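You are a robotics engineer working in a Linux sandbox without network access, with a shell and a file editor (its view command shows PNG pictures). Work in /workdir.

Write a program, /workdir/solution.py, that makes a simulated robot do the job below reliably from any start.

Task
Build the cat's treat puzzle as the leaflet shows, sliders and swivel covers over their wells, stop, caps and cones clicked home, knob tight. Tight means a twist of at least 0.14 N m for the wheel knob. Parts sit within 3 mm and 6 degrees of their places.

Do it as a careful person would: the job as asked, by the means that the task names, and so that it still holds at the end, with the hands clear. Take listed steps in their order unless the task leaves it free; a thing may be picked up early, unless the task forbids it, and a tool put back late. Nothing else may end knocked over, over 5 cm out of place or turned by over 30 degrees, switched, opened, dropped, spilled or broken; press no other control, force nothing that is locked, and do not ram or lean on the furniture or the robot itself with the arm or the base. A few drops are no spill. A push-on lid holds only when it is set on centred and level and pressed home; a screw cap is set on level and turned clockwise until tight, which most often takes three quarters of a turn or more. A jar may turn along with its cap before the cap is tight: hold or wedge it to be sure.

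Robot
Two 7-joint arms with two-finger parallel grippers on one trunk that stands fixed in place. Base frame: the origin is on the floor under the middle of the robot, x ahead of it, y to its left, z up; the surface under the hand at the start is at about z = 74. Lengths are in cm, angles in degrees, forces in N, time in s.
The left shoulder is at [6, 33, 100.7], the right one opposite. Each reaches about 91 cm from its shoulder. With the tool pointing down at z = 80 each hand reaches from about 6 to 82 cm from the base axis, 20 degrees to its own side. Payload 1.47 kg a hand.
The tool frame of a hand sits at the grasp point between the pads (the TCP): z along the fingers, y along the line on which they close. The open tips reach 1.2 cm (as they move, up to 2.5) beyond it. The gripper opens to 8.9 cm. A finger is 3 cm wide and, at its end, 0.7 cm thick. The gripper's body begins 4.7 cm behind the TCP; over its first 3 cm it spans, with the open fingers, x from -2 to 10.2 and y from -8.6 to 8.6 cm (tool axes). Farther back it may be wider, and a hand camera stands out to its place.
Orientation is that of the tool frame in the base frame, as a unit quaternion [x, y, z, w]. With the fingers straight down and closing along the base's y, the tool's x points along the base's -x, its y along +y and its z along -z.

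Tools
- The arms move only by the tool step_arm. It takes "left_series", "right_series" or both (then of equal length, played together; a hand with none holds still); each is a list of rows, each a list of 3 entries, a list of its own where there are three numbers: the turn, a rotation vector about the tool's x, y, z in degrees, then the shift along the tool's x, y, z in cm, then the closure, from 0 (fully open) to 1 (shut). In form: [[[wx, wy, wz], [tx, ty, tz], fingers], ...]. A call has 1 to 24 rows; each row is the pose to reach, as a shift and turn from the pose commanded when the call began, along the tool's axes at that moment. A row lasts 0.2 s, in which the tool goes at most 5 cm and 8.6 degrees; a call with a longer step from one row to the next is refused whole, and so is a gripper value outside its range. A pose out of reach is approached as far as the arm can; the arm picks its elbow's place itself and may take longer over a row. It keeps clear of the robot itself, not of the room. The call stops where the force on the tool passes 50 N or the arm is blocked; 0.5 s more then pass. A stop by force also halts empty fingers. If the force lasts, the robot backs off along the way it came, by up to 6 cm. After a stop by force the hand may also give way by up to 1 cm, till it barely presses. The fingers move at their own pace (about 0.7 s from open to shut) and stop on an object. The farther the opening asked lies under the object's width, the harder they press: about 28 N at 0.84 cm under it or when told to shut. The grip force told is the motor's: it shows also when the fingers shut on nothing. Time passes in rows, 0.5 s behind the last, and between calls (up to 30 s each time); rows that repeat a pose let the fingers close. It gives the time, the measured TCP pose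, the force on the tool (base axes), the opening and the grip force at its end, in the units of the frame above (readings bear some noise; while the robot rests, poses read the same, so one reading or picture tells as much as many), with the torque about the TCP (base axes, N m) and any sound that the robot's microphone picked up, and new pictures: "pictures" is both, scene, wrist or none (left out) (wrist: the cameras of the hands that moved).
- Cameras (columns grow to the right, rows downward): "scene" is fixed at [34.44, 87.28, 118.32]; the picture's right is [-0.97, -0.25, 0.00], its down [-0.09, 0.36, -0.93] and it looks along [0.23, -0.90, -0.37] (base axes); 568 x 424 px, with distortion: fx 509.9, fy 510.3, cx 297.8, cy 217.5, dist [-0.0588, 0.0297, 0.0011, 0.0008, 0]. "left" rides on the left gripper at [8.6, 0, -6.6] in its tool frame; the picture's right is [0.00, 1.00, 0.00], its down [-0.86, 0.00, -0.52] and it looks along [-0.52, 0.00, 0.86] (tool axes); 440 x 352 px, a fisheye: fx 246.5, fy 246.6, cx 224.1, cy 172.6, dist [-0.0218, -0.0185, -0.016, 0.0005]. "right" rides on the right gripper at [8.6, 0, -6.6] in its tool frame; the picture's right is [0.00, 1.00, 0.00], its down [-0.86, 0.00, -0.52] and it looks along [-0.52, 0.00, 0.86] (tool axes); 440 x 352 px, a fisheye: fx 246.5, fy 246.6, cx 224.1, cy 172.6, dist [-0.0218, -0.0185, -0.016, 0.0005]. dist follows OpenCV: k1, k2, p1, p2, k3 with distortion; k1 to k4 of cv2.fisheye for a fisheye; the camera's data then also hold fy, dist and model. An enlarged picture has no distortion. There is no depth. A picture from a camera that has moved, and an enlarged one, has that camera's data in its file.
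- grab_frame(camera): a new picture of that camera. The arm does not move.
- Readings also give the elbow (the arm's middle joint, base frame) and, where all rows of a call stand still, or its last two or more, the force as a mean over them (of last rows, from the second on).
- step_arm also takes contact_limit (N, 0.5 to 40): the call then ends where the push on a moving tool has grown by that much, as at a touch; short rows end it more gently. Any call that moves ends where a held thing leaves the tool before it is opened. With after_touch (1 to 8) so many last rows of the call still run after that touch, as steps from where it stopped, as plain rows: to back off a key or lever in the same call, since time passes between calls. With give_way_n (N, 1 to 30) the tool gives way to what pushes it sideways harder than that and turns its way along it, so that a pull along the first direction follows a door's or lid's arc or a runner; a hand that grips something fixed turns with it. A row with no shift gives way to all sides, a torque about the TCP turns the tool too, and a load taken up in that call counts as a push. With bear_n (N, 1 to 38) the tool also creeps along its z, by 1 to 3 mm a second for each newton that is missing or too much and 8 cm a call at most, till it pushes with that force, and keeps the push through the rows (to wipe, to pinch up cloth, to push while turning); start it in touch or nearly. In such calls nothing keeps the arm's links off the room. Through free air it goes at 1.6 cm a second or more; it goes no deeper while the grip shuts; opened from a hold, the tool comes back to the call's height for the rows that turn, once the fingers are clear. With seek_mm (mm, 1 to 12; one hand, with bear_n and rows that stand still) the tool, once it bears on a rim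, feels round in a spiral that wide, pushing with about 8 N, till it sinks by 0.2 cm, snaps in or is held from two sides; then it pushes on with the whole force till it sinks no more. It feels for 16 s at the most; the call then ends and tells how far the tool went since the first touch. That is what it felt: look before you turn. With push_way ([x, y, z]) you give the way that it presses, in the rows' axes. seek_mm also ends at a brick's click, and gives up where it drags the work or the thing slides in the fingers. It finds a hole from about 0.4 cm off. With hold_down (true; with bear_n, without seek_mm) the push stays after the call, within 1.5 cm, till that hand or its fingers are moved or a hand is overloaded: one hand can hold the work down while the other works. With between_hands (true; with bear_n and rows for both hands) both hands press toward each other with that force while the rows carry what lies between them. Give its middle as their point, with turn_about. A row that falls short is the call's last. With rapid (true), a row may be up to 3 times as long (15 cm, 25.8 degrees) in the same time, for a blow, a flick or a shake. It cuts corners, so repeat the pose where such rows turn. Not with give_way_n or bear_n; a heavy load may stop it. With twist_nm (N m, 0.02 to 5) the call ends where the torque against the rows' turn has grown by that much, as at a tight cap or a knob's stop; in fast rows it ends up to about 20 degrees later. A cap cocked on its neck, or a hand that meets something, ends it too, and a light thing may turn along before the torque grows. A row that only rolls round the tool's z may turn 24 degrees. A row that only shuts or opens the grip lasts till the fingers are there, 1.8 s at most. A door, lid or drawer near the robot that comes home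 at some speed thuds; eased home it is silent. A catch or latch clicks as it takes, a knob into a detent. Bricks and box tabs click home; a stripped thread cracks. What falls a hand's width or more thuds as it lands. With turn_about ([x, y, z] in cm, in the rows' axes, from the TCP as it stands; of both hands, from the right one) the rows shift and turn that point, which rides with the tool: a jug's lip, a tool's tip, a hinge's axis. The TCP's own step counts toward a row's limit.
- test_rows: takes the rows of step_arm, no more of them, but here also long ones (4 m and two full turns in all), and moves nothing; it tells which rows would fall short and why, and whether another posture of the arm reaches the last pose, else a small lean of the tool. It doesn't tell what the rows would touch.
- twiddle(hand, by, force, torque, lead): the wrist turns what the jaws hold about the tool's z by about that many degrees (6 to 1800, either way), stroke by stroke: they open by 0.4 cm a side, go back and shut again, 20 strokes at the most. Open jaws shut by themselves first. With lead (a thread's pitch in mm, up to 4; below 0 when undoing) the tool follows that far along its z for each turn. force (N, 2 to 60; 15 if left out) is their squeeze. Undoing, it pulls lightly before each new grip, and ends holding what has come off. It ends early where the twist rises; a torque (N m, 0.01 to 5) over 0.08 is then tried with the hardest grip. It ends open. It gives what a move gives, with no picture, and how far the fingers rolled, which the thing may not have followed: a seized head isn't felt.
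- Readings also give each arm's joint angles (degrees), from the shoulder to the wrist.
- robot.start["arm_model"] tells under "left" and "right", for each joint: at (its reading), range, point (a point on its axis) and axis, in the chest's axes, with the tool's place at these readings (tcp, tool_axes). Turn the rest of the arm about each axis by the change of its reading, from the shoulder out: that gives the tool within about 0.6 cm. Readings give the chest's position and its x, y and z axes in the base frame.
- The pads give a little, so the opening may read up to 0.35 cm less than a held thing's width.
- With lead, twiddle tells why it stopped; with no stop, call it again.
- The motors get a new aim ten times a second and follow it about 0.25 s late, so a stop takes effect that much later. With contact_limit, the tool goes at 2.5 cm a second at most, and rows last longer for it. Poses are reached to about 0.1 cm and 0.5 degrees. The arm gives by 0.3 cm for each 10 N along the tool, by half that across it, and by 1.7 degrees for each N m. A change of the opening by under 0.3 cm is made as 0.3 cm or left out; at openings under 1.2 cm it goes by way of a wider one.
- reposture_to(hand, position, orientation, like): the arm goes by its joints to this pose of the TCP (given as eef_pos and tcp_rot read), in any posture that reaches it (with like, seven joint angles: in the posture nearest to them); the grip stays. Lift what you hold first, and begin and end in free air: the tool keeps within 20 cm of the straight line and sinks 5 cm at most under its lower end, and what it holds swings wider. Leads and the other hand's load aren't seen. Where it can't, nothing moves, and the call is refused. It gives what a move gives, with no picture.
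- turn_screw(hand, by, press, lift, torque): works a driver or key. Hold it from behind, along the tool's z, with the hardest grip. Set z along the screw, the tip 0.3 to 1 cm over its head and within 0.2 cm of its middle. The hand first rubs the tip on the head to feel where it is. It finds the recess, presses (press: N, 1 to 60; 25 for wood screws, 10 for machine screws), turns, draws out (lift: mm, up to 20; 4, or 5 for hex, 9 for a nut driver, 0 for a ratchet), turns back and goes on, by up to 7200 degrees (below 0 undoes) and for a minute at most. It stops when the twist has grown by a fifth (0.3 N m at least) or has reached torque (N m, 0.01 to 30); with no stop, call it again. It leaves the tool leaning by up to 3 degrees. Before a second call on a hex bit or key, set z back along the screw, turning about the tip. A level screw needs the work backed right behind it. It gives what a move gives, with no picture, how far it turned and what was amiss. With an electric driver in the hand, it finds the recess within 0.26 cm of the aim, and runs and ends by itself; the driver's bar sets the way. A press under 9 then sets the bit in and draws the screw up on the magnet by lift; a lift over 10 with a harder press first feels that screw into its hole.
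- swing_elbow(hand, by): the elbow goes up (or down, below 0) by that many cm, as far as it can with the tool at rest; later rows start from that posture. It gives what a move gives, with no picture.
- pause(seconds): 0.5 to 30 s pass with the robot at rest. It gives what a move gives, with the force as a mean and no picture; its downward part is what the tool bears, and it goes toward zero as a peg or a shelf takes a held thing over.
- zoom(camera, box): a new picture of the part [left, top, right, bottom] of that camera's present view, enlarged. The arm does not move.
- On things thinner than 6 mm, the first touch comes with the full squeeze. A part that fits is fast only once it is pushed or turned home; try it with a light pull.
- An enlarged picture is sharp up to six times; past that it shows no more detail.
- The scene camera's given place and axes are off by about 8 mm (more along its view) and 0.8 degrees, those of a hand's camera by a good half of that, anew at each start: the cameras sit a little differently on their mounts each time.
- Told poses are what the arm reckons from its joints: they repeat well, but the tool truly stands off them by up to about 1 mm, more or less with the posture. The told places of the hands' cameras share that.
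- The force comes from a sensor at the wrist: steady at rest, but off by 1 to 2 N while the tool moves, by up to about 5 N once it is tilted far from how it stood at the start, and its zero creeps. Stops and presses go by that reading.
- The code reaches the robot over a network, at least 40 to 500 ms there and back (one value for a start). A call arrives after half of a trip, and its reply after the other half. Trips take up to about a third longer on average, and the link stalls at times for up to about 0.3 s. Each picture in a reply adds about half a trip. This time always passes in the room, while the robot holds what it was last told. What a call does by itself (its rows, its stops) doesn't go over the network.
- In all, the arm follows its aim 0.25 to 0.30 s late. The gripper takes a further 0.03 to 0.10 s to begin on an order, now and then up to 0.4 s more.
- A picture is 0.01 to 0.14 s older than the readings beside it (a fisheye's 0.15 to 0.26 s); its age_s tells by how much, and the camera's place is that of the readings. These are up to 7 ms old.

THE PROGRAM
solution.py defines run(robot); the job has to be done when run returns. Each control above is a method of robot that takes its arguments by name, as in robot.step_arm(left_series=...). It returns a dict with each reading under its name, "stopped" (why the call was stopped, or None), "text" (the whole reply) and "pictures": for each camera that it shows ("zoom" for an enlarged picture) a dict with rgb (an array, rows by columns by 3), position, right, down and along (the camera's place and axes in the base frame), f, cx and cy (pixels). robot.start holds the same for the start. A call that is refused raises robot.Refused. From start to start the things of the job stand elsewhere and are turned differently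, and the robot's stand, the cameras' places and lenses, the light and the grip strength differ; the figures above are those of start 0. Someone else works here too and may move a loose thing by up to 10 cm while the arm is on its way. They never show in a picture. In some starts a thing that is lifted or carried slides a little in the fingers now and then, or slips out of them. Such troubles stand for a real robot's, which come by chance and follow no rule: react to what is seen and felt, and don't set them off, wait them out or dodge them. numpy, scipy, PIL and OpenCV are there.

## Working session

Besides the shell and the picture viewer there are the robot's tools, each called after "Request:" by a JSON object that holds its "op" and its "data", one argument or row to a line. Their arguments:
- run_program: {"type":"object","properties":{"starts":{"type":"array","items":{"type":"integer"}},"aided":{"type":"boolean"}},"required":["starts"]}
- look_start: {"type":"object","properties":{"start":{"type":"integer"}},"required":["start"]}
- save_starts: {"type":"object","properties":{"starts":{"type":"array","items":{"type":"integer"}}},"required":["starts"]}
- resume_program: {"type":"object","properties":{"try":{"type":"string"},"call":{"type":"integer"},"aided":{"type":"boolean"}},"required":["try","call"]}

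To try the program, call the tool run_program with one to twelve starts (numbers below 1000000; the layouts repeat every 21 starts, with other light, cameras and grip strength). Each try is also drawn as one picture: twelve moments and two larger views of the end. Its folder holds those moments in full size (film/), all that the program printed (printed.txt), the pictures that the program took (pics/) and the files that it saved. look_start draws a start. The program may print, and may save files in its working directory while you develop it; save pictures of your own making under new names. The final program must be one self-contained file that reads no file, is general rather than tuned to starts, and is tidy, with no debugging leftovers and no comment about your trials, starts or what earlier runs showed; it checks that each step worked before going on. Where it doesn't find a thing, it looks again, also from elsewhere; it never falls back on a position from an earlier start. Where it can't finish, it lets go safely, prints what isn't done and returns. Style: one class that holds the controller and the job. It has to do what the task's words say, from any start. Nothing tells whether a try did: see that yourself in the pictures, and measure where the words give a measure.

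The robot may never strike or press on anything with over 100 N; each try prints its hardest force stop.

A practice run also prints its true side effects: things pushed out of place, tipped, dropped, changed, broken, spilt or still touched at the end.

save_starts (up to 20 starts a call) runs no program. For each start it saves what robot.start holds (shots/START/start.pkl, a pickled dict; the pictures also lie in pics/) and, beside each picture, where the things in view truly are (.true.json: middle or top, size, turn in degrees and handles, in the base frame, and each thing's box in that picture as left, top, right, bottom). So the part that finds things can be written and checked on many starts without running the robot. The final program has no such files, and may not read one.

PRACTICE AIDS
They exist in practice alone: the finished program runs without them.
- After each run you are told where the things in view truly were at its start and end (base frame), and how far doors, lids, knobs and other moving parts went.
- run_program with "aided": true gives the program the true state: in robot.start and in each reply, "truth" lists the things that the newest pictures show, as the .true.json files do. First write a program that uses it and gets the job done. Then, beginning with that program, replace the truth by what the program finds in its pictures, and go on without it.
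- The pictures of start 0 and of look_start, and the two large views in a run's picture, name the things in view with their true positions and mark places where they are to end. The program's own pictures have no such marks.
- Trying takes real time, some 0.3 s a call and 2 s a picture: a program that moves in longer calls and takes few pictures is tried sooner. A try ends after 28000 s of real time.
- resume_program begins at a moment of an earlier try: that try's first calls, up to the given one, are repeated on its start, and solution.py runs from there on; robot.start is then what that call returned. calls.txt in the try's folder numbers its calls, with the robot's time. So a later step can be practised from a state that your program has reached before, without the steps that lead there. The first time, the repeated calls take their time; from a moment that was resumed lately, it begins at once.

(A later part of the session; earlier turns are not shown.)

```bash
cd /workdir; sed -n 1,380p dev/job.py
```

```text
class PuzzleBuilder:
    def __init__(self, robot):
        self.robot = robot
        self.state = dict(robot.start)
        self.closure = {hand: 0.0 for hand in HANDS}
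        self.shoulder = {hand: np.array(self.state["chest position"]) + robot.start["arm_model"][hand]["point"][1] for hand in HANDS}
        self.mount = {hand: np.eye(4) for hand in HANDS}
        self.lens = {hand: make_view(robot.start["pictures"][hand], self.tool(hand), FULL_GAP, np.eye(4)) for hand in HANDS}
        self.wood = {hand: table_colour([self.lens[hand]]) for hand in HANDS}
        self.table_z = TABLE_Z
        self.board = None
        self.bare = None
        self.strangers = None
        self.loose = []
        self.fitted = []
        self.held = None
        self.clicked = False
        self.surveyed = False

    # ------------------------------------------------------------ moving

    def call(self, name, **arguments):
        reply = getattr(self.robot, name)(**arguments)
        self.state.update(reply)
        self.clicked |= any("snap" in line or "click" in line for line in reply["text"].splitlines() if "heard" in line)
        return reply

    def force(self, hand):
        return np.array(self.state[hand + "_contact_force"])

    def tool(self, hand):
        return rigid(self.state[hand + "_eef_pos"], Rotation.from_quat(self.state[hand + "_tcp_rot"]).as_matrix())

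    def gap(self, hand):
        return float(np.clip(self.state[hand + "_finger_gap"], 0, FULL_GAP))

    def bearing(self, hand, point):
        return azimuth(np.asarray(point)[:2] - self.shoulder[hand][:2])

    def between(self, hand, start, end, step=4.6, turn=8.0):
        """Evenly spaced poses up to `end`, turning the way round that keeps the wrist off its limit."""
        bearings = [self.bearing(hand, pose[:3, 3]) for pose in (start, end)]
        headings = [bearing + wrap(heading_of(pose) - bearing) for bearing, pose in zip(bearings, (start, end))]
        first, last = (Rotation.from_matrix(rot("z", -heading) @ pose[:3, :3]) for heading, pose in zip(headings, (start, end)))
        lean, swing, shift = (first.inv() * last).as_rotvec(), headings[1] - headings[0], end[:3, 3] - start[:3, 3]
        count = max(1, int(np.ceil(max(norm(shift) / step, np.hypot(swing, np.degrees(norm(lean))) / turn))))
        return [rigid(start[:3, 3] + shift * t, rot("z", headings[0] + swing * t) @ (first * Rotation.from_rotvec(lean * t)).as_matrix())
                for t in np.arange(1, count + 1) / count]

    def play(self, hand, poses, **options):
        """Go through the poses, one a row, until they end or something stops the arm."""
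        origin = self.tool(hand)
        for first in range(0, len(poses), 24):
            steps = [inv(origin) @ pose for pose in poses[first:first + 24]]
            rows = [[Rotation.from_matrix(s[:3, :3]).as_rotvec(degrees=True).tolist(), s[:3, 3].tolist(), self.closure[hand]] for s in steps]
            reply = self.call("step_arm", **{hand + "_series": rows}, **options)
            if reply["stopped"]:
                break
            origin = origin @ steps[-1]
        return reply

    def move(self, hand, *targets, step=4.6, settle=1, **options):
        poses = [pose for start, end in zip((self.tool(hand), *targets), targets) for pose in self.between(hand, start, end, step)]
        return self.play(hand, poses + poses[-1:] * settle, **options)

    def set_gap(self, hand, gap, rows=3):
        self.closure[hand] = float(np.clip(1 - gap / FULL_GAP, 0, 1))
        if rows:
            self.play(hand, [self.tool(hand)] * rows)

    def over_everything(self, hand, room, waypoints):
        """The way along the waypoints, lifted just enough to keep the hand and what it holds clear, and its greatest lift."""
        gap = max(self.gap(hand), FULL_GAP * (1 - self.closure[hand]))
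        poses = waypoints[:1] + [pose for ends in zip(waypoints, waypoints[1:]) for pose in self.between(hand, *ends, 1.5, 4)]
        lifts = np.array([-clearance(room, pose, gap, self.shoulder[hand]) for pose in poses]).clip(0)
        if self.held:
            points = np.array([apply(pose @ self.held.pose, self.held.kind.shape.points[::3]) for pose in poses])
            lifts = np.maximum(lifts, (look_up(room.near, points) - points[..., 2]).max(1))
        apart = np.abs(np.subtract.outer(*[np.arange(len(poses))] * 2))
        lifts = (lifts - 1.2 * (apart - 1).clip(0)).max(1)
        kept = sorted({*range(0, len(poses), 2), len(poses) - 1})
        return [raised(poses[i], lifts[i]) for i in kept if i or lifts[0] > 0], lifts.max()

    def cross_to(self, hand, target):
        """Go to a pose over everything that lies in the way, or round it if it is tall; tell whether the tool got there."""
        room, start = self.room(), self.tool(hand)
        room.near = np.maximum(room.far + 0.9, self.table_z + 3.2)
        way, lift = self.over_everything(hand, room, [start, target])
        if lift > 8:
            inner = [rigid((self.shoulder[hand] - pose[:3, 3]) * [0.2, 0.2, 0]) @ pose for pose in (start, target)]
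            detour, lower_lift = self.over_everything(hand, room, [start, *inner, target])
            way = detour if lower_lift < lift - 2 else way
        reply = self.move(hand, *way, target)
        if reply["stopped"]:
            raise RuntimeError(f"the {hand} arm was {reply['stopped']}")
        return norm(self.tool(hand)[:3, 3] - target[:3, 3]) < 0.5 and angle_between(self.tool(hand), target) < 2

    def travel(self, hand, target):
        """Go to a pose with the other arm parked; an arm that has wound itself up starts afresh from its own parking place."""
        self.park(HANDS[hand == "left"])
        _, _, upper_roll, _, fore_roll, wrist_bend, _ = self.state[hand + "_joint angles"]
        if not self.held and (wrist_bend < 5 or abs(fore_roll) > 75 or abs(upper_roll) > 70):
            self.park(hand)
        if not self.cross_to(hand, target):
            self.park(hand)
            if not self.cross_to(hand, target):
                raise RuntimeError(f"the {hand} arm does not get there")

    def park(self, hand):
        """Bring a hand high up to its own side, with the elbow up."""
        tool, spot = self.tool(hand), rigid((36, 40 * SIDE[hand], self.table_z + 34), hand_turn(0, 0))
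        if norm(tool[:3, 3] - spot[:3, 3]) < 1:
            return
        if self.strangers is not None:
            inward = (self.shoulder[hand] - tool[:3, 3]) * [1, 1, 0]
            pull = inward * max(0, 1 - 60 / norm(inward))
            clear = raised(tool, max(0, self.table_z + 13 - tool[2, 3]))
            self.move(hand, clear, rigid(pull + UP * max(0, self.table_z + 24 - clear[2, 3])) @ clear, spot, settle=0)
        for out, up, heading in product((0, 10), (0, 8), (0, 60, -60)):
            with suppress(self.robot.Refused):
                self.call("reposture_to", hand=hand, position=(spot[:3, 3] + (out, 0, up)).tolist(),
                          orientation=Rotation.from_matrix(hand_turn(heading, 0)).as_quat().tolist(), like=[0, -10, 0, 125, 0, 60, 0])
                break
        if norm(self.tool(hand)[:3, 3] - spot[:3, 3]) > 1:
            self.move(hand, spot)

    # ------------------------------------------------------------ looking

    def view(self, hand, picture):
        tool = self.tool(hand)
        view = make_view({**picture, "position": apply(tool, CAMERA)}, tool, self.gap(hand), self.mount[hand])
        view.table = self.wood[hand]
        return view

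    def wide_view(self, hand):
        return self.view(hand, self.call("grab_frame", camera=hand)["pictures"][hand])

    def close_view(self, hand, point, radius):
        """An enlarged picture of the ball of that radius round the point."""
        lens, tool = self.lens[hand], self.tool(hand)
        lens = remounted(Record(**{**vars(lens), "tool": tool, "told": tool @ inv(lens.tool) @ lens.told}), self.mount[hand])
        half = np.clip(radius * pixels_per_cm(lens, point), 37, 170)
        middle = project(lens, point).clip(half, lens.size - 1 - half)
        corners = [int(c) for c in np.r_[middle - half, middle + half]]
        return self.view(hand, self.call("zoom", camera=hand, box=corners)["pictures"]["zoom"])

    def camera_pose(self, hand, point, twist, pitch):
        """The tool's pose that puts the camera at the point, or as near to it as the arm reaches."""
        point = np.array(point, float)
        inward = (self.shoulder[hand] - point) * [1, 1, 0]
        turn = hand_turn(self.bearing(hand, point) + twist, pitch)
        poses = [rigid(point + inward * share - turn @ CAMERA, turn) for share in np.arange(0, 0.5, 0.02)]
        return next((pose for pose in poses if norm(wrist_of(pose, self.shoulder[hand]) - self.shoulder[hand]) < 61), poses[-1])

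    def overview(self):
        """Views of the whole table from both hands."""
        views = {}
        for hand in HANDS:
            self.park(HANDS[hand == "left"])
            self.set_gap(hand, 0, rows=0)
            views[hand] = []
            stations = [(47, 34, 8), (60, 46, 25), (78, 31, 31), (70, 3, 25) if hand == "left" else (48, 4, 8)]
            for x, y, pitch in stations:
                tool = self.tool(hand)
                target = self.camera_pose(hand, (x, y * SIDE[hand], self.table_z + 39), 0, pitch)
                self.move(hand, raised(tool, max(0, self.table_z + 24 - tool[2, 3])), target, settle=2)
                views[hand].append(self.wide_view(hand))
            self.wood[hand] = table_colour(views[hand])
            for view in views[hand]:
                view.table = self.wood[hand]
        return views

    def touch_table(self, hand):
        """Feel the table's height with the shut finger tips, at a bare place."""
        free = cv2.erode(self.bare, disc(5)) > 0
        x, y = GRID[free][norm(GRID[free] - (48, 26 * SIDE[hand]), axis=1).argmin()]
        over = tip_pose((x, y, self.table_z + 2), self.bearing(hand, (x, y)), 0, 0)
        self.move(hand, raised(over, 14), over)
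        if self.move(hand, raised(over, -4), step=0.25, settle=0, contact_limit=3)["stopped"]:
            height = self.tool(hand)[2, 3] - tip_depth(0)
        else:
            height = self.table_z
        self.move(hand, raised(over, 16))
        return height

    def calibrate(self, hand, views):
        """Find how the hand's camera sits on its mount, from views of the board at several angles."""
        board_z = self.touch_table(hand) + BOARD_HEIGHT
        for _ in range(3):
            for twist, pitch in ((-75, 25), (-20, 5), (20, 15), (75, 25)):
                self.move(hand, self.camera_pose(hand, self.board[:3, 3] + UP * 26, twist, pitch), settle=2)
                views = views + [self.wide_view(hand)]
            mount, board, agreeing = solve_mount(views, self.board, board_z)
            if agreeing >= max(3, len(views) - 3):
                self.mount[hand], self.board = mount, board
                return board_z - BOARD_HEIGHT
            self.board, views = find_board(views[-2:]), []
        raise RuntimeError(f"the {hand} camera does not show the board well enough")

    def survey(self):
        """Look over the whole table: the board, the loose parts and what else stands there."""
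        views = self.overview()
        every = views["left"] + views["right"]
        self.board = raised(find_board(every), self.table_z - TABLE_Z)
        if self.bare is None:
            self.bare, _ = table_charts(every, self.table_z)
            heights = []
            for hand in HANDS[::-1]:
                self.park(HANDS[hand == "left"])
                heights.append(self.calibrate(hand, views[hand]))
            self.table_z = np.mean(heights)
            every = [remounted(view, self.mount[hand]) for hand in HANDS for view in views[hand]]
        self.take_stock(every)
        self.surveyed = True

    def take_stock(self, views):
        self.board = fit(views, BOARD, self.board, (1, 1, 0.02, 0.01, 0.01, 2), COARSE, blockers=self.blockers()).pose
        bare, pale = table_charts(views, self.table_z)
        under_board = np.uint8(paint(np.zeros(FINE_SIZE), BOARD, self.board)[::2, ::2] > 0)
        padded = np.pad(bare | cv2.dilate(under_board, disc(1.5)), 20)
        self.bare = cv2.morphologyEx(padded, cv2.MORPH_CLOSE, disc(6))[20:-20, 20:-20]
        self.loose = self.find_parts(views, KINDS.values(), self.bare & (1 - under_board))
        known = paint(np.zeros(FINE_SIZE), BOARD, self.board)
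        for part in self.loose:
            paint(known, part.kind.shape, part.pose)
        self.strangers = self.table_z + stranger_heights(bare, pale, cv2.dilate(np.uint8(known[::2, ::2] > 0), disc(2)))

    def find_parts(self, views, kinds, where, known=()):
        """The parts of these kinds that the views show on the table, other than those fitted or known."""
        found, blockers = [], [(BOARD, self.board), *self.blockers()]
        for name, places in spots(views, kinds, self.table_z).items():
            kind = KINDS[name]
            for x, y in [place for place in places if look_up(where, place)][:kind.count + 3]:
                point = np.array([[x, y, self.table_z + 1]])
                near = sorted((v for v in views if not blocked(v, point, grow=0.3)[0]), key=lambda v: norm(v.camera[:3, 3] - point))
                results = [examine(view, kind, x, y, self.table_z, kind.rests, blockers=blockers) for view in near[:2]]
                found += [Record(kind=kind, pose=result.pose, score=result.score) for result in results if result.score > 0.5]
        parts = []
        for part in sorted(found, key=lambda part: -part.score):
            same = sum(other.kind is part.kind for other in [*parts, *known, *self.fitted])
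            if same < part.kind.count and all(norm(middle_of(part) - middle_of(other)) > 2 for other in [*parts, *known]):
                parts.append(part)
        return parts

    def look_round(self, hand, kind, point):
        """Look for a missing part near a point, from two sides."""
        views = []
        self.set_gap(hand, 0, rows=0)
        for twist in (-40, 40):
            pose = self.camera_pose(hand, (np.clip(point[0], 42, 72), point[1], self.table_z + 30), twist, 20)
            self.travel(hand, raised(pose, max(0, 2 - clearance(self.room(), pose, 0, self.shoulder[hand]))))
            views.append(self.wide_view(hand))
        around = self.bare & (norm(GRID - point[:2], axis=2) < 25)
        self.loose += [part for part in self.find_parts(views, [kind], around, self.loose) if part.score > 0.66]

    def blockers(self, hand=None, without=None):
        """The parts that may hide the board's edges."""
        parts = [(part.kind.shape, self.board @ part.pose) for part in self.fitted if part is not without]
        return parts + ([(self.held.kind.shape, self.held_pose())] if self.held and hand else [])

    def see_board(self, hand, *views):
        """Place the board anew, as it may have been pushed; the first view is a wide one."""
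        def from_guess(guess):
            self.board = flat(*guess[:2, 3], self.table_z + BOARD_HEIGHT, azimuth(guess[:3, 0]))
            return fit(views, BOARD, self.board, (0.5, 0.5, 0.08, 0.1, 0.1, 2), blockers=self.blockers(hand))

        before = self.board
        best = from_guess(before)
        if best.share < 0.55:
            guesses = [best_shift(views[0], BOARD, before, 2.5, self.blockers(hand))[1], find_board(views[:1])]
            guesses = [fit(views[:1], BOARD, guess, (1, 1, 0.02, 0.01, 0.01, 3), COARSE).pose for guess in guesses]
            best = max([best, *map(from_guess, guesses)], key=lambda result: result.share)
        self.board = best.pose if best.share > 0.4 else before
        if best.share <= 0.4:
            self.surveyed = False
            raise RuntimeError("the board is not to be seen")

    def see_held(self, below=0.0):
        """Measure how the held part really sits in the fingers, from a close view that also shows what lies below it."""
        hand, shape, expected = self.held.hand, self.held.kind.shape, self.held_pose()
        view = self.close_view(hand, apply(expected, shape.centre) - UP * below / 2, shape.radius + 1.5)
        turns = [(0, 0, -6), (0, 0, 6), (0, -8, 0), (0, 8, 0)]
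        best = refit(view, shape, expected, (0.3, 0.1, 0.2, 1, 3, 3), turns, view.tool[:3, :3], enough=0.8)
        if best.share < 0.35:
            raise RuntimeError(f"the {self.held.kind.name} does not sit in the fingers as it should")
        self.held.pose = inv(view.tool) @ best.pose
        return view

    # ------------------------------------------------------------ planning

    def room(self, without=None):
        heights = paint(self.strangers.copy(), BOARD, self.board)
        for shape, pose in self.blockers(without=without) + [(part.kind.shape, part.pose) for part in self.loose if part is not without]:
            paint(heights, shape, pose)
        return make_room(heights)

    def transfer(self, kind, pose, ends, room):
        """The easiest way for one hand to take a part from its pose to one of the ends (each a list of poses), or None."""
        ways, ends = holds(kind, pose, ends[0][0]), np.array(ends)
        if not ways:
            return None
        tools = np.array([hold for hold, _ in ways])
        blind = {"slider": np.abs(tools[:, 0, 1]), "stop": np.abs(tools[:, 0, 1]), "cover": (1 - tools[:, 1, 0]) / 2}
        costs = np.array([(strain(pose @ tools, shoulder) + 0.8 * blind.get(kind.form, 0))[:, None]
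                          + 1.3 * strain(ends @ tools[:, None, None], shoulder).max(2) for shoulder in self.shoulder.values()])
        can_take = {}
        for index in np.argsort(costs, axis=None)[:np.isfinite(costs).sum()]:
            side, way, end = np.unravel_index(index, costs.shape)
            (hold, width), shoulder = ways[way], self.shoulder[HANDS[side]]
            if (side, way) not in can_take:
                can_take[side, way] = clearance(room, pose @ hold, width + APPROACH_GAP, shoulder) > 0
            if can_take[side, way] and all(clearance(room, p @ hold, width + RELEASE_GAP, shoulder) > 0 for p in ends[end]):
                return Record(cost=costs[side, way, end], hand=HANDS[side], hold=hold, width=width, end=ends[end][0], final=False)
        return None

    def free_spots(self, room, *poses):
        """Bare places on the table, the handiest first for a part that comes from and goes to these poses."""
        free = (cv2.dilate(room.far, disc(3.5)) < self.table_z + 0.5) & (cv2.erode(self.bare, disc(5)) > 0)
        places = GRID[::10, ::10][free[::10, ::10]]
        cost = 0
        for pose in poses:
            efforts = []
            for shoulder in self.shoulder.values():
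                out = norm(places - shoulder[:2], axis=1)
                efforts.append((out - 54).clip(0) / 2 + (42 - out).clip(0) / 2 + max(0, norm(pose[:2, 3] - shoulder[:2]) - 72))
            cost = cost + np.min(efforts, axis=0) + norm(places - pose[:2, 3], axis=1) / 10
        return [flat(x, y, self.table_z) for x, y in places[np.argsort(cost)]]

    def goals(self, step):
        """The poses in which a part may go in, each with those that it then passes."""
        turns = np.arange(0, 360, step.kind.period or 15)
        ways = [flat(BAY_X, TRACK_Y, 0), step.pose] if step.kind.form == "slider" else [step.pose]
        return [[self.board @ pose @ flat(0, 0, 0, turn) for pose in ways] for turn in turns]

    def route(self, part, step):
        """The next move for a part: to the board if a hand can, else to a place and pose from where it goes on."""
        kind, room, goals = part.kind, self.room(without=part), self.goals(step)
        plan = is_upright(part.pose) and self.transfer(kind, part.pose, goals, room)
        if plan:
            plan.final = True
            return plan
        spots_ = self.free_spots(room, part.pose, goals[0][0])

        def turned(spot, tilt):
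            return [[spot @ flat(0, 0, 0, turn) @ resting(kind.shape, tilt)] for turn in range(0, 360, 15)]

        plans = []
        for spot in spots_[:24]:
            first = self.transfer(kind, part.pose, turned(spot, 0), room)
            second = first and self.transfer(kind, first.end, goals, room)
            plans += [(first.cost + second.cost, first)] if second else []
            if len(plans) == 4:
                break
        for spot in [] if is_upright(part.pose) or plans and min(cost for cost, _ in plans) < 26 else spots_[:3]:
            for ends in turned(spot, 90)[::2]:
                first = self.transfer(kind, part.pose, [ends], room)
                second = first and self.transfer(kind, first.end, turned(spot, 0), room)
                plans += [(first.cost + second.cost + 8, first)] if second else []
        if not plans:
            raise RuntimeError(f"no hand can take the {kind.name} where it lies")
        return min(plans, key=lambda entry: entry[0])[1]

    # ------------------------------------------------------------ handling a part

    def stand_back(self, hand, tool):
        """Go to where the camera has a free view of what lies between the fingers at that pose."""
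        heading = heading_of(tool)
        pitch = max(0.0, np.degrees(np.arcsin(tool[2, 0])))
        self.travel(hand, rigid(tool[:3, 3], hand_turn(heading, min(pitch, 50))) @ rigid((0, 0, -6.5)))

    def inspect(self, hand, part):
        """Measure a loose part's pose from near; if it is gone, look round for it."""
        kind, point = part.kind, middle_of(part)
        view = self.close_view(hand, point, kind.shape.radius + 1.2)
        result = examine(view, kind, *point[:2], self.table_z, kind.rests, blockers=[(BOARD, self.board), *self.blockers()])
        if result.score < 0.62:
            self.forget(part)
            self.look_round(hand, kind, point)
```

```bash
cd /workdir; sed -n 381,731p dev/job.py; cat dev/debug.py dev/run_full.py dev/run_knob.py
```

```text
            raise RuntimeError(f"the {kind.name} is not where it was")
        part.pose, part.score = result.pose, result.score

    def forget(self, part):
        self.loose, self.fitted = ([other for other in parts if other is not part] for parts in (self.loose, self.fitted))

    def grasp(self, part, pose, plan):
        """Close the fingers on a part that lies at that pose."""
        hand, tool = plan.hand, pose @ plan.hold
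        self.set_gap(hand, plan.width + APPROACH_GAP, rows=0)
        self.travel(hand, raised(tool, 4))
        zero = self.force(hand)
        if self.move(hand, tool, contact_limit=6)["stopped"]:
            raise RuntimeError(f"the fingers met something over the {part.kind.name}")
        self.set_gap(hand, 0, rows=4)
        if not -0.45 < self.gap(hand) - plan.width < 0.25:
            raise RuntimeError(f"the fingers did not close on the {part.kind.name}")
        self.forget(part)
        self.held = Record(kind=part.kind, hand=hand, width=plan.width, pose=inv(plan.hold), lay=pose, zero=zero, step=None)
        self.clicked = False

    def pick(self, part, step):
        """Take a loose part in the hold that its next move needs, and give the plan for that move."""
        plan = self.route(part, step)
        for _ in range(3):
            hand, tool = plan.hand, part.pose @ plan.hold
            self.set_gap(hand, plan.width + 2 * APPROACH_GAP, rows=0)
            self.stand_back(hand, tool)
            self.inspect(hand, part)
            plan = self.route(part, step)
            if plan.hand == hand and norm((part.pose @ plan.hold - tool)[:3, 3]) < 2.5:
                break
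        self.grasp(part, part.pose, plan)
        self.move(plan.hand, raised(self.tool(plan.hand), 1.5), step=0.8, settle=0)
        self.check_hold()
        return plan

    def check_hold(self):
        if abs(self.gap(self.held.hand) - self.held.width) > 0.6:
            raise RuntimeError(f"the {self.held.kind.name} has slipped from the fingers")

    def held_pose(self):
        return self.tool(self.held.hand) @ self.held.pose

    def release(self):
        """Open the fingers, note where the part is left, and rise clear."""
        held, pose, self.held = self.held, self.held_pose(), None
        if held.step:
            self.fitted.append(Record(kind=held.kind, pose=inv(self.board) @ pose, step=held.step, hand=held.hand,
                                      tool=inv(self.board) @ self.tool(held.hand), fast=self.clicked))
        else:
            self.loose.append(Record(kind=held.kind, pose=pose, score=1.0))
        self.set_gap(held.hand, held.width + RELEASE_GAP)
        self.move(held.hand, raised(self.tool(held.hand), 4), step=1.5, settle=0)

    def set_down(self, end, by_sight=True):
        """Put the held part on the table, to be taken anew."""
        hand = self.held.hand
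        self.travel(hand, raised(end, 3.5) @ inv(self.held.pose))
        self.check_hold()
        if by_sight:
            self.see_held()
            self.move(hand, raised(end, 0.8) @ inv(self.held.pose), settle=0, contact_limit=5)
        self.move(hand, raised(end, -0.6) @ inv(self.held.pose), step=0.15, settle=0, contact_limit=3)
        self.release()

    def put_aside(self):
        """Put the held part on a free place, the same way up as it lay before."""
        hand, held, room = self.held.hand, self.held, self.room()
        self.move(hand, raised(self.tool(hand), 4), step=1.0, contact_limit=15)
        rest = rigid(turn=held.lay[:3, :3])
        rest = rigid(-apply(rest, held.kind.shape.centre) * [1, 1, 0] - UP * apply(rest, held.kind.shape.corners)[:, 2].min()) @ rest
        ends = np.array([spot @ flat(0, 0, 0, turn) @ rest for spot in self.free_spots(room, self.tool(hand))[:40] for turn in range(0, 360, 30)])
        costs = strain(ends @ inv(held.pose), self.shoulder[hand]) + np.arange(len(ends)) / 100
        for end in ends[np.argsort(costs)[:np.isfinite(costs).sum()]]:
            if clearance(room, raised(end, 1) @ inv(held.pose), held.width + RELEASE_GAP, self.shoulder[hand]) > 0:
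                return self.set_down(end, by_sight=False)
        raise RuntimeError(f"there is no room to put the {held.kind.name} down")

    # ------------------------------------------------------------ fitting a part

    def align(self, place, height):
        """Look at the held part and the board, bring the one to that height over a pose on the other, and give by how much it was off."""
        hand, corners = self.held.hand, self.held.kind.shape.corners
        self.check_hold()
        self.held.zero = self.force(hand)
        close = self.see_held(height)
        self.see_board(hand, self.wide_view(hand), close)
        goal = self.board @ raised(place, height)
        if clearance(self.room(), self.board @ place @ inv(self.held.pose), self.held.width + RELEASE_GAP, self.shoulder[hand]) < -0.25:
            raise RuntimeError(f"the {self.held.kind.name} has slid too far in the fingers")
        miss = norm((apply(goal, corners) - apply(self.held_pose(), corners))[:, :2], axis=1).max()
        if miss > 1.5:
            self.travel(hand, raised(goal, 1) @ inv(self.held.pose))
        else:
            self.move(hand, goal @ inv(self.held.pose))
        return miss

    def lower(self, step, place):
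        """Lower the held part onto a pose on the board, giving way sideways where it catches; tell whether it went in."""
        hand = self.held.hand

        def left():
            return (inv(self.board) @ self.held_pose())[2, 3] - place[2, 3] - step.rests_at

        def push():
            return self.force(hand) - self.held.zero

        for count in range(7):
            if count == 0 or push()[2] < 1.5:
                self.move(hand, raised(self.tool(hand), -left() - 0.7), step=0.2, settle=0, contact_limit=4)
            self.check_hold()
            if push()[2] > step.kind.bears or left() < 0.22 and step.kind.form != "knob":
                break
            self.move(hand, rigid(push() * [0.02, 0.02, 0] - UP * 0.2) @ self.tool(hand), settle=0)
        if norm(push()) > 2:
            self.move(hand, rigid(push() * GIVE) @ self.tool(hand), settle=0)
        return left() < 0.22

    def insert(self, step, place):
        """Put the held part in at a pose on the board; if it does not go in there, try close by."""
        hand, height = self.held.hand, step.entry - place[2, 3] + 0.5
        self.travel(hand, self.board @ raised(place, height + 1.1) @ inv(self.held.pose))
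        self.align(place, height)
        for x, y in [(0, 0), (0, 0), (0, 0.12), (0, -0.12), (0.12, 0), (-0.12, 0)]:
            aim = rigid((x, y, 0)) @ place
            for _ in range(4):
                if self.align(aim, height) < 0.15 + np.hypot(x, y):
                    break
            if self.lower(step, aim):
                self.held.step = step
                return
            self.move(hand, self.board @ raised(place, height) @ inv(self.held.pose), step=0.5)
        raise RuntimeError(f"the {step.kind.name} does not go in")

    def guide(self, step):
        """Move the held part along its track or about its pin to its place, giving way where it rubs."""
        hand, pivot = self.held.hand, rigid(step.kind.pivot)
        start, end = self.held_pose() @ pivot, self.board @ step.pose @ pivot
        shift = (end - start)[:3, 3] * [1, 1, 0]
        turn = wrap(azimuth(end[:3, 0]) - azimuth(start[:3, 0]), step.kind.period)
        count = int(max(norm(shift) / 5, abs(turn) / 8)) + 1
        along = shift / max(norm(shift), 1)
        for index in range(count):
            push = self.force(hand) - self.held.zero
            relief = (push - along * (push @ along)) * GIVE + UP * (0.03 if index == 0 else 0)
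            point = apply(self.held_pose(), step.kind.pivot)
            self.move(hand, rigid(relief) @ self.tool(hand), settle=0)
            stopped = self.move(hand, rigid(shift / count) @ swung(self.tool(hand), point, turn / count), step=0.5, contact_limit=12)["stopped"]
            if stopped or (self.force(hand) - self.held.zero) @ along < -5:
                return

    def press(self, part):
        """Press a part from above with the shut finger tips, ever harder and without a sideways push, until it clicks."""
        hand, tool = part.hand, self.board @ part.tool
        top = apply(self.board @ part.step.pose, [0, 0, part.kind.shape.corners[:, 2].max()])
        over = tip_pose(top + UP, heading_of(tool), np.degrees(np.arcsin(tool[2, 0])), 0, inset=0.1)
        if norm((self.tool(hand) - over)[:2, 3]) > 2:
            self.travel(hand, raised(over, 3))
        self.move(hand, raised(self.tool(hand), max(0, over[2, 3] + 0.5 - self.tool(hand)[2, 3])), settle=0)
        self.set_gap(hand, 0)
        self.move(hand, over)
        zero, sunk, self.clicked = self.force(hand), np.zeros(3), False
        self.move(hand, raised(over, -1.5), step=0.15, settle=0, contact_limit=4)
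        for _ in range(12):
            push = self.force(hand) - zero
            if self.clicked or push[2] > 45.5:
                break
            shift = np.r_[0.025 * push[:2], -min(0.5, (48 - push[2]) / 28)]
            sunk += shift
            if self.move(hand, rigid(shift) @ self.tool(hand), step=0.2, settle=0)["stopped"]:
                sunk[:] = 0
                break
        self.move(hand, rigid(-sunk) @ self.tool(hand), rigid(2 * UP - sunk) @ self.tool(hand), step=0.7)
        part.fast = self.clicked
        if not part.fast:
            raise RuntimeError(f"the {part.kind.name} does not click home")

    def twist(self, hand, axis):
        """The torque on the tool about the upright line through a point."""
        return self.state[hand + "_torque"][2] + np.cross(self.tool(hand)[:3, 3] - axis, self.force(hand))[2] / 100

    def tighten(self, hand, axis, zero):
        """Turn the held knob on in small steps while its twist keeps growing, and tell whether it is tight."""
        last = 0.0
        for count in range(16):
            twist = self.twist(hand, axis) - zero
            if twist > TIGHT and last > TIGHT - 0.05:
                return True
            if count > 3 and max(twist, last) < 0.05:
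                break
            last = twist
            self.move(hand, swung(self.tool(hand), axis, -3 if twist < TIGHT else -1))
        return False

    def screw(self):
        """Turn the held knob clockwise about its upright axis, stroke by stroke, until it is tight."""
        hand, room, shoulder, start = self.held.hand, self.room(), self.shoulder[self.held.hand], self.tool(self.held.hand)
        axis, wide = apply(start, self.held.pose[:3, 3] * [1, 0, 1]), self.held.width + 1.0

        def can_reach(angle):
            pose = swung(start, axis, angle)
            return strain(pose, shoulder) < 1.5 + strain(start, shoulder) * 2 and clearance(room, raised(pose, -0.9), wide, shoulder) > -0.3

        first, last = (max([0, *takewhile(can_reach, range(0, 75 * way, 5 * way))], key=abs) for way in (1, -1))
        angle, turned, zero = 0, 0, self.twist(hand, axis)
        while turned < 9 * 360 and first > last:
            sunk = min(turned * THREAD_PITCH / 360, 1.0)
            stroke = [raised(swung(start, axis, a), -sunk - (angle - a) * THREAD_PITCH / 360) for a in np.linspace(angle, last, 2 + (angle - last) // 7)]
            self.play(hand, stroke, twist_nm=0.08)
            self.check_hold()
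            reached = wrap(heading_of(self.tool(hand)) - heading_of(start))
            turned += angle - reached
            if (self.state["stopped"] or self.twist(hand, axis) - zero > 0.08) and self.tighten(hand, axis, zero):
                self.clicked = True
                return
            self.set_gap(hand, wide, rows=2)
            self.move(hand, raised(swung(start, axis, first), -min(turned * THREAD_PITCH / 360, 1.0)), settle=0)
            angle, zero = first, self.twist(hand, axis)
            self.set_gap(hand, 0, rows=3)
            self.check_hold()
        raise RuntimeError("the knob does not get tight")

    def locate(self, view, part):
        """Measure a fitted part's pose on the board, and tell whether it is in its place."""
        kind, blockers = part.kind, [(BOARD, self.board), *self.blockers(without=part)]
        start = self.board @ flat(*part.pose[:2, 3], part.step.pose[2, 3], azimuth(part.pose[:3, 0]))
        result = refit(view, kind.shape, start, (0.4, 0.4, 0.05, 0.5, 0.5, 5), [(0, 0, -8), (0, 0, 8)], blockers=blockers, enough=0.7)
        if result.share < 0.45:
            raise RuntimeError(f"the {kind.name} is not to be seen on the board")
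        part.pose = inv(self.board) @ result.pose
        return norm((part.pose - part.step.pose)[:2, 3]) < 0.2 and (not kind.period or abs(wrap(azimuth(part.pose[:3, 0]), kind.period)) < 3.5)

    def in_place(self, part):
        """Look at a fitted part from near, and tell whether it sits where it belongs."""
        hand, shape = part.hand, part.kind.shape
        self.set_gap(hand, 7, rows=0)
        self.stand_back(hand, self.board @ part.tool)
        close = self.close_view(hand, apply(self.board @ part.pose, shape.centre), shape.radius + 1.5)
        self.see_board(hand, self.wide_view(hand), close)
        return self.locate(close, part)

    def adjust(self, part):
        """Take hold of a slider or a cover again and bring it to its place."""
        pose = self.board @ part.pose
        goal = min((way[-1] for way in self.goals(part.step)), key=lambda goal: angle_between(goal, pose))
        plan = self.transfer(part.kind, pose, [[goal]], self.room(without=part))
        if not plan:
            raise RuntimeError(f"no hand can take the {part.kind.name} on the board")
        self.grasp(part, pose, plan)
        self.held.step = part.step
        self.guide(part.step)
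        self.release()

    # ------------------------------------------------------------ the job

    def fetch(self, step):
        """Get a part for the step into a hand, upright and held so that it can go in, and give its pose on the board."""
        for _ in range(6):
            if not self.surveyed or not any(part.kind is step.kind for part in self.loose):
                self.survey()
            parts = [part for part in self.loose if part.kind is step.kind]
            if not parts:
                break
            plan = self.pick(max(parts, key=lambda part: part.score + is_upright(part.pose)), step)
            if plan.final:
                return inv(self.board) @ plan.end
            self.set_down(plan.end)
        raise RuntimeError(f"no {step.kind.name} could be fetched")

    def fitted_part(self, step):
        return next((part for part in self.fitted if part.step is step), None)

    def carry_out(self, step):
        if not self.fitted_part(step):
            self.insert(step, self.fetch(step))
            if step.kind.form == "slider":
                self.guide(step)
            if step.kind.form == "knob":
                self.screw()
            self.release()
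        if step.clicks and not self.fitted_part(step).fast:
            self.press(self.fitted_part(step))
        for _ in range(5):
            if self.in_place(self.fitted_part(step)):
                return
            if step.kind.form in ("slider", "cover"):
                self.adjust(self.fitted_part(step))
        raise RuntimeError(f"the {step.kind.name} is not in its place")

    def recover(self):
        """After a trouble, get the hands empty and clear."""
        if self.held:
            self.call("pause", seconds=1)
            held, point = self.held, self.held_pose()[:3, 3]
            if self.gap(held.hand) < 0.3 and not held.step:
                self.held = None
                self.look_round(held.hand, held.kind, point)
            elif held.step:
                self.release()
            else:
                self.put_aside()
        for hand in HANDS:
            if self.tool(hand)[2, 3] < self.table_z + 9:
                if self.closure[hand] == 1 and self.gap(hand) > 0.3:
                    self.set_gap(hand, self.gap(hand) + RELEASE_GAP)
                self.move(hand, raised(self.tool(hand), 4), step=1.5)

    def do(self, step):
        """Carry out one step of the leaflet, beginning anew after each trouble; tell whether it is done."""
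        for attempt in range(7):
            try:
                if attempt:
                    self.recover()
                self.carry_out(step)
                return True
            except (RuntimeError, self.robot.Refused) as trouble:
                print(f"Trouble: {trouble}.")
        return False

    def review(self):
        """Look over the built puzzle from above, and give the steps whose parts do not show in their places."""
        hand = min(HANDS, key=lambda hand: norm(self.board[:3, 3] - self.shoulder[hand]))
        self.set_gap(hand, FULL_GAP, rows=0)
        views = []
        for x in (-8, 7):
            self.travel(hand, self.camera_pose(hand, apply(self.board, (x, 0, 23)), 0, 15))
            views.append(self.wide_view(hand))
        self.see_board(hand, *views)
        doubtful = []
        for part in self.fitted:
            try:
                good = self.locate(views[int(part.step.pose[0, 3] > 0)], part)
            except RuntimeError:
                good = False
            doubtful += [] if good else [part.step]
        return doubtful

    def build(self):
        for hand in HANDS:
            self.park(hand)
        for step in STEPS:
            if not self.do(step):
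                with suppress(RuntimeError):
                    self.recover()
                print("not done:", step.kind.name)
        for step in self.review():
            if not self.do(step):
                print("not done:", step.kind.name)
        for hand in HANDS:
            self.park(hand)


# ================= development only
import pickle, time, traceback
def instrument(robot):
    LOG=open('log.txt','w'); S=Record(n=0,depth=0,pics=[],fits=[])
    def say(*a):
        print(' '*S.depth+' '.join(str(x) for x in a),file=LOG,flush=True)
    def v3(v,n=2): return '['+' '.join('%.*f'%(n,x) for x in v)+']'
    def d6(d): return v3(d[:3])+v3(np.degrees(d[3:]),1)
    P=PuzzleBuilder
    oc=P.call
    def call(self,name,**a):
        S.n+=1
        try: r=oc(self,name,**a)
        except Exception as e:
            say('#%d'%S.n,name,'REFUSED',e); raise
        extra=[l for l in r['text'].split('\n') if l.strip() and not l.startswith(('left_','right_','chest','time')) and 'allow' not in l and 'picture' not in l]
        hand=a.get('hand') or ('left' if 'left_series' in a else 'right')
        opts={k:v for k,v in a.items() if not k.endswith('series') and k not in('position','orientation','like','hand')}
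        st=r.get('stopped') or ''
        extra=[l for l in extra if not (st and st[:30] in l)]
        if 'changed by as much' in st: st='TOUCH'
        if name not in('zoom','grab_frame') and (st or extra or (opts and name!='reposture_to') or norm(self.force(hand))>7):
            t=self.tool(hand)
            say(' #%d'%S.n,hand[0],name[:4],' '.join('%s=%s'%(k[:7],v) for k,v in opts.items()),v3(t[:3,3]),'F',v3(self.state[hand+'_contact_force'],1),'Tz %.2f'%self.state[hand+'_torque'][2],'gap %.2f'%self.gap(hand),st[:200],' / '.join(extra)[:300])
        return r
    P.call=call
    ov=P.view
    def view(self,hand,picture):
        v=ov(self,hand,picture); v.n=S.n
        S.pics.append(dict(n=S.n,hand=hand,picture={k:x for k,x in picture.items() if k!='rgb'},tool=v.tool,gap=self.gap(hand),mount=self.mount[hand],wood=self.wood[hand],board=self.board,
            held=self.held and (self.held.kind.name,self.held.pose),fitted=[(p.kind.name,p.pose) for p in self.fitted],loose=[(p.kind.name,p.pose) for p in self.loose],z=self.table_z))
        return v
    P.view=view
    def wrap_(name,before=None,after=None):
        if not hasattr(P,name): return
        f=getattr(P,name)
        def g(self,*a,**k):
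            m=before(self,*a,**k) if before else None
            try: r=f(self,*a,**k)
            except Exception as e:
                if not getattr(e,'told',0): say('!!',name,'#%d'%S.n,repr(e)); e.told=1
                raise
            if after: after(self,m,r,*a,**k)
            return r
        setattr(P,name,g)
    def joints(b,h): return v3(b.state[h+'_joint angles'],0)
    def pitch(t): return np.degrees(np.arcsin(t[2,0]))
    wrap_('do',lambda b,s:say('==',s.kind.name,'#%d t=%.0f'%(S.n,b.state['time_s'])))
    wrap_('calibrate',None,lambda b,m,r,h,v:say('calib',h,'z %.2f'%r,d6(difference(b.mount[h]@rigid(CAMERA),rigid(CAMERA))),v3(b.board[:3,3])))
    wrap_('take_stock',None,lambda b,m,r,*a:say('stock',len(b.loose),' '.join('%s(%.0f,%.0f)%.2f'%(p.kind.name[:3],*middle_of(p)[:2],p.score) for p in b.loose)))
    wrap_('inspect',lambda b,h,p:middle_of(p),lambda b,m,r,h,p:say(' inspect #%d'%S.n,h,v3(middle_of(p)),'moved',v3(middle_of(p)-m),'score %.2f'%p.score))
    wrap_('pick',None,lambda b,m,r,*a:say(' picked',r.hand,'final' if r.final else 'relay'+v3(r.end[:2,3],0),'pitch %.0f cost %.1f gap %.2f'%(pitch(b.tool(r.hand)),r.cost,b.gap(r.hand)),joints(b,r.hand)))
    def last(name):
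        f=[f for f in S.fits[-40:] if (f[1]=='board')==(name=='board') and S.n-f[0][0]<2]
        return 'sh %.2f/%d x%d'%(max(x[3] for x in f),f[-1][4],len(f)) if f else ''
    wrap_('see_held',lambda b,*a:b.held.pose,lambda b,m,r,*a:say(' held #%d'%r.n,d6(difference(b.held.pose,m)),last('p')))
    wrap_('see_board',lambda b,*a:b.board,lambda b,m,r,*a:say(' board #%d'%S.n,d6(difference(b.board,m,m[:3,:3])),'z %.2f'%b.board[2,3],last('board')))
    wrap_('lower',lambda b,*a:(b.tool(b.held.hand),S.n),lambda b,m,r,s,p:say(' LOWERED',s.kind.name,r,'left %.2f'%((inv(b.board)@b.held_pose())[2,3]-p[2,3]),'calls',S.n-m[1],'gave(tool)',v3(((b.tool(b.held.hand)-m[0])[:3,3]@hand_turn(heading_of(m[0]),0))[:2]),'board',v3(((b.tool(b.held.hand)-m[0])[:3,3]@b.board[:3,:3])[:2]),'pitch %.0f'%pitch(m[0]),joints(b,b.held.hand)))
    wrap_('twist',None,lambda b,m,r,*a:say('   twist %.2f'%r) if abs(r)>.06 else None)
    wrap_('locate',None,lambda b,m,r,v,p,*a:say(' CHECK #%d'%v.n,p.kind.name,d6(difference(p.pose,p.step.pose)),r,last('p')))
    wrap_('look_round',lambda b,h,k,p:(say(' look_round #%d'%S.n,k.name,v3(p,0)),len(b.loose))[1],lambda b,m,r,*a:say(' found',' '.join('%s%s%.2f'%(p.kind.name[:3],v3(middle_of(p),1),p.score) for p in b.loose[m:])))
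    wrap_('park',lambda b,h:norm(b.tool(h)[:2,3]-(36,40*SIDE[h]))>2 and joints(b,h),lambda b,m,r,h:m and say(' parked',h,m))
    for n in ('review','screw','adjust','put_aside','recover'): wrap_(n,lambda b,*a,n=n:say(' >>',n,'#%d'%S.n))
    for n in ('travel','route','align','press','guide','screw','set_down','insert','grasp','fetch','carry_out'): wrap_(n)
    of=globals()['fit']
    def fit_(views,shape,*a,**k):
        r=of(views,shape,*a,**k)
        name='board' if shape is BOARD else next((n for n,s in SHAPES.items() if s is shape),'hand')
        S.fits.append(([getattr(v,'n',-1) for v in views],name,r.pose,r.share,r.seen)); return r
    globals()['fit']=fit_
    S.say=say
    return S
def dump(S,b):
    pickle.dump(dict(pics=S.pics,fits=S.fits,mount=b.mount,board=b.board,strangers=b.strangers,bare=b.bare),open('dbg.pkl','wb'))
def run(robot):
    S=instrument(robot); b=PuzzleBuilder(robot); t=time.time()
    import builtins
    globals()['print']=lambda *a,**k:(builtins.print(*a,**k) if 'file' in k or 'rouble' not in str(a[0]) else None)
    try: b.build()
    except Exception: S.say(traceback.format_exc()); print('CRASH')
    finally:
        S.say('END calls',S.n,'real %.0f cpu %.0f'%(time.time()-t,time.process_time())); dump(S,b)
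def run(robot):
    S=instrument(robot); b=PuzzleBuilder(robot); t=time.time()
    try:
        for hand in HANDS: b.park(hand)
        b.do(STEPS[5]); b.do(STEPS[8]); b.do(STEPS[-2])
        st=STEPS[-1]
        b.insert(st,b.fetch(st)); h=b.held.hand
        S.say('KNOB AT',S.n,h,b.tool(h).round(2).tolist())
        for k in range(4):
            r=b.call("twiddle", hand=h, by=360, force=15, torque=0.2, lead=1.5)
            S.say(r['text'])
            b.wide_view(h)
            if k and 'twist' in r['text']: break
        b.release(); b.in_place(b.fitted[-1])
    except Exception: S.say(traceback.format_exc()); print('CRASH')
    finally:
        S.say('END calls',S.n,'real %.0f'%(time.time()-t)); dump(S,b)
```

```bash
cd /workdir; nproc; for s in 0 2 3 6 7 10; do echo "--- $s"; grep -E "^==|!!|END|>> review" runs/011_start$s/log.txt | cut -c1-130 | awk '{printf "%s | ", $0} END {print ""}' | sed 's/RuntimeError//g' | cut -c1-2600; done
```

```text
2
--- 0
== red slider #2 t=7 | !! inspect #48 ('the red slider is not where it was') | == yellow slider #87 t=173 | == green slider #116 t=216 | !! locate #137 ('the green slider is not to be seen on the board') | !! locate #140 ('the green slider is not to be seen on the board') | !! locate #143 ('the green slider is not to be seen on the board') | !! locate #146 ('the green slider is not to be seen on the board') | !! locate #149 ('the green slider is not to be seen on the board') | !! locate #152 ('the green slider is not to be seen on the board') | !! locate #155 ('the green slider is not to be seen on the board') | == blue slider #155 t=256 | !! align #192 ('the blue slider has slid too far in the fingers') | == stop #234 t=339 | == cover #263 t=382 | == cover #286 t=417 | == cover #307 t=450 | == cap #328 t=486 | ==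 cap #360 t=538 | == cap #391 t=579 | == hat #421 t=617 | == hat #442 t=646 | == cone #461 t=672 | == cone #512 t=750 | == cone #556 t=813 | == cone #609 t=893 | == wheel #655 t=969 | == knob #674 t=996 |  >> review #876 | == green slider #880 t=1344 | !! carry_out #936 ('the green slider is not in its place') | END calls 981 real 3867 cpu 60 | 
--- 2
== red slider #2 t=7 | == yellow slider #71 t=128 | == green slider #98 t=164 | !! grasp #103 ('the fingers did not close on the green slider') | !! inspect #110 ('the green slider is not where it was') | !! route #110 ('no hand can take the green slider where it lies') | !! route #110 ('no hand can take the green slider where it lies') | !! route #110 ('no hand can take the green slider where it lies') | !! route #110 ('no hand can take the green slider where it lies') | !! route #110 ('no hand can take the green slider where it lies') | == blue slider #110 t=184 | == stop #135 t=220 | == cover #163 t=255 | == cover #184 t=285 | == cover #203 t=310 | == cap #222 t=335 | == cap #266 t=380 | == cap #297 t=415 | !! travel #307 ('the right arm was stopped in row 7 (right hand): the held thing left the tool; the commanded pose is  | !! insert #393 ('the cap does not go in') | !! insert #477 ('the cap does not go in') | !! insert #563 ('the cap does not go in') | !! insert #646 ('the cap does not go in') | !! insert #730 ('the cap does not go in') | !! insert #811 ('the cap does not go in') | == hat #819 t=929 | == hat #840 t=959 | == cone #859 t=982 | == cone #899 t=1039 | == cone #957 t=1119 | == cone #1015 t=1200 | == wheel #1064 t=1284 | == knob #1088 t=1313 |  >> review #1420 | END calls 1428 real 5350 cpu 66 | 
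--- 3
== red slider #2 t=7 | !! locate #63 ('the red slider is not to be seen on the board') | !! locate #66 ('the red slider is not to be seen on the board') | !! locate #69 ('the red slider is not to be seen on the board') | !! locate #72 ('the red slider is not to be seen on the board') | !! locate #75 ('the red slider is not to be seen on the board') | !! locate #78 ('the red slider is not to be seen on the board') | !! locate #81 ('the red slider is not to be seen on the board') | == yellow slider #81 t=146 | !! align #100 ('the yellow slider has slid too far in the fingers') | !! align #225 ('the yellow slider has slid too far in the fingers') | == green slider #293 t=442 | == blue slider #331 t=511 | == stop #356 t=558 | == cover #391 t=609 | == cover #412 t=647 | == cover #431 t=676 | == cap #451 t=711 | == cap #481 t=757 | == cap #511 t=801 | == hat #541 t=846 | == hat #566 t=889 | == cone #585 t=920 | !! travel #605 ('the right arm was stopped in row 13 (right hand): the held thing left the tool; the commanded pose is | == cone #648 t=1040 | == cone #698 t=1128 | == cone #740 t=1209 | == wheel #783 t=1281 | == knob #802 t=1314 |  >> review #1169 | == red slider #1173 t=1921 | !! see_board #1190 ('the board is not to be seen') | !! see_board #1193 ('the board is not to be seen') | !! see_board #1196 ('the board is not to be seen') | !! see_board #1199 ('the board is not to be seen') | !! see_board #1202 ('the board is not to be seen') | !! see_board #1205 ('the board is not to be seen') | !! see_board #1208 ('the board is not to be seen') | END calls 1210 real 5529 cpu 66 | 
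--- 6
== red slider #2 t=7 | !! see_board #54 ('the board is not to be seen') | == yellow slider #111 t=221 | !! locate #132 ('the yellow slider is not to be seen on the board') | !! locate #135 ('the yellow slider is not to be seen on the board') | !! locate #138 ('the yellow slider is not to be seen on the board') | !! locate #141 ('the yellow slider is not to be seen on the board') | !! locate #144 ('the yellow slider is not to be seen on the board') | !! locate #147 ('the yellow slider is not to be seen on the board') | !! locate #150 ('the yellow slider is not to be seen on the board') | == green slider #150 t=268 | !! align #190 ('the green slider has slid too far in the fingers') | !! align #237 ('the green slider has slid too far in the fingers') | !! align #282 ('the green slider has slid too far in the fingers') | !! align #308 ('the green slider has slid too far in the fingers') | !! align #347 ('the green slider has slid too far in the fingers') | !! align #375 ('the green slider has slid too far in the fingers') | !! align #400 ('the green slider has slid too far in the fingers') | == blue slider #408 t=611 | !! align #427 ('the blue slider has slid too far in the fingers') | !! align #452 ('the blue slider has slid too far in the fingers') | !! align #478 ('the blue slider has slid too far in the fingers') | !! align #525 ('the blue slider has slid too far in the fingers') | !! align #551 ('the blue slider has slid too far in the fingers') | !! align #580 ('the blue slider has slid too far in the fingers') | !! align #605 ('the blue slider has slid too far in the fingers') | == stop #613 t=909 | !! insert #792 ('the stop does not go in') | !! insert #977 ('the stop does not go in') | !! insert #1162 ('the stop does not go in') | !! insert #1347 ('the stop does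 not go in') | !! insert #1532 ('the stop does not go in') | !! insert #1717 ('the stop does not go in') | !! insert #1902 ('the stop does not go in') | == cover #1910 t=2287 | == cover #1935 t=2327 | == cover #1954 t=2356 | == cap #1982 t=2412 | == cap #2013 t=2456 | == cap #2043 t=2503 | == hat #2076 t=2552 | == hat #2095 t=2580 | == cone #2114 t=2607 | == cone #2161 t=2689 | == cone #2218 t=2791 | !! align #2257 ('the cone has slid too far in the fingers') | == cone #2293 t=2936 | !! travel #2301 ('the right arm was stopped in row 2 (right hand): the arm was blocked; the commanded pose is now the  | == wheel #2351 t=3051 | == knob #2373 t=3089 | !! screw #2421 ('the knob has slipped from the fingers') |  >> review #2427 | == yellow slider #2433 t=3187 | == knob #2450 t=3215 | END calls 24
--- 7
== red slider #2 t=7 | == yellow slider #73 t=142 | == green slider #100 t=179 | == blue slider #127 t=223 | !! inspect #136 ('the blue slider is not where it was') | == stop #159 t=279 | == cover #227 t=356 | == cover #248 t=390 | == cover #267 t=415 | == cap #286 t=441 | == cap #314 t=478 | == cap #343 t=519 | == hat #378 t=566 | == hat #397 t=591 | == cone #418 t=623 | == cone #475 t=719 | !! travel #484 ('the left arm does not get there') | !! travel #490 ('the left arm does not get there') | !! travel #496 ('the left arm does not get there') | !! travel #502 ('the left arm does not get there') | !! travel #508 ('the left arm does not get there') | !! travel #514 ('the left arm does not get there') | !! travel #520 ('the left arm does not get there') | == cone #520 t=848 | !! travel #526 ('the left arm does not get there') | !! travel #532 ('the left arm does not get there') | !! travel #538 ('the left arm does not get there') | !! travel #544 ('the left arm does not get there')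 | !! travel #550 ('the left arm does not get there') | !! travel #556 ('the left arm does not get there') | !! travel #562 ('the left arm does not get there') | == cone #562 t=966 | !! travel #568 ('the left arm does not get there') | !! travel #574 ('the left arm does not get there') | !! travel #580 ('the left arm does not get there') | !! travel #586 ('the left arm does not get there') | !! travel #592 ('the left arm does not get there') | !! travel #598 ('the left arm does not get there') | !! travel #604 ('the left arm does not get there') | == wheel #604 t=1081 | == knob #626 t=1119 |  >> review #876 | == green slider #880 t=1536 | == stop #885 t=1547 | END calls 901 real 3948 cpu 52 | 
--- 10
== red slider #2 t=7 | == yellow slider #111 t=189 | == green slider #138 t=232 | !! locate #215 ('the green slider is not to be seen on the board') | !! locate #218 ('the green slider is not to be seen on the board') | !! locate #221 ('the green slider is not to be seen on the board') | !! locate #224 ('the green slider is not to be seen on the board') | !! locate #227 ('the green slider is not to be seen on the board') | !! locate #230 ('the green slider is not to be seen on the board') | !! locate #233 ('the green slider is not to be seen on the board') | == blue slider #233 t=340 | !! align #254 ('the blue slider has slid too far in the fingers') | !! align #280 ('the blue slider has slid too far in the fingers') | !! align #308 ('the blue slider has slid too far in the fingers') | !! align #336 ('the blue slider has slid too far in the fingers') | !! align #359 ('the blue slider has slid too far in the fingers') | !! align #385 ('the blue slider has slid too far in the fingers') | !! align #411 ('the blue slider has slid too far in the fingers') | == stop #419 t=642 | !!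 insert #579 ('the stop does not go in') | !! insert #738 ('the stop does not go in') | !! insert #894 ('the stop does not go in') | !! insert #1040 ('the stop does not go in') | !! insert #1199 ('the stop does not go in') | !! insert #1360 ('the stop does not go in') | !! insert #1510 ('the stop does not go in') | == cover #1517 t=1949 | !! grasp #1522 ('the fingers did not close on the cover') | !! inspect #1529 ('the cover is not where it was') | == cover #1553 t=2008 | == cover #1572 t=2037 | == cap #1591 t=2066 | == cap #1622 t=2122 | == cap #1655 t=2175 | == hat #1690 t=2226 | == hat #1713 t=2266 | !! align #1722 ('the hat has slid too far in the fingers') | == cone #1751 t=2344 | == cone #1814 t=2459 | == cone #1859 t=2546 | !! align #1886 ('the cone has slid too far in the fingers') | !! align #1903 ('the cone has slid too far in the fingers') | == cone #1940 t=2711 | == wheel #1985 t=2788 | == knob #2004 t=2823 |  >> review #2328 | == green slider #2334 t=3359 | END calls 2351 real 7671 cpu 93 | 
```

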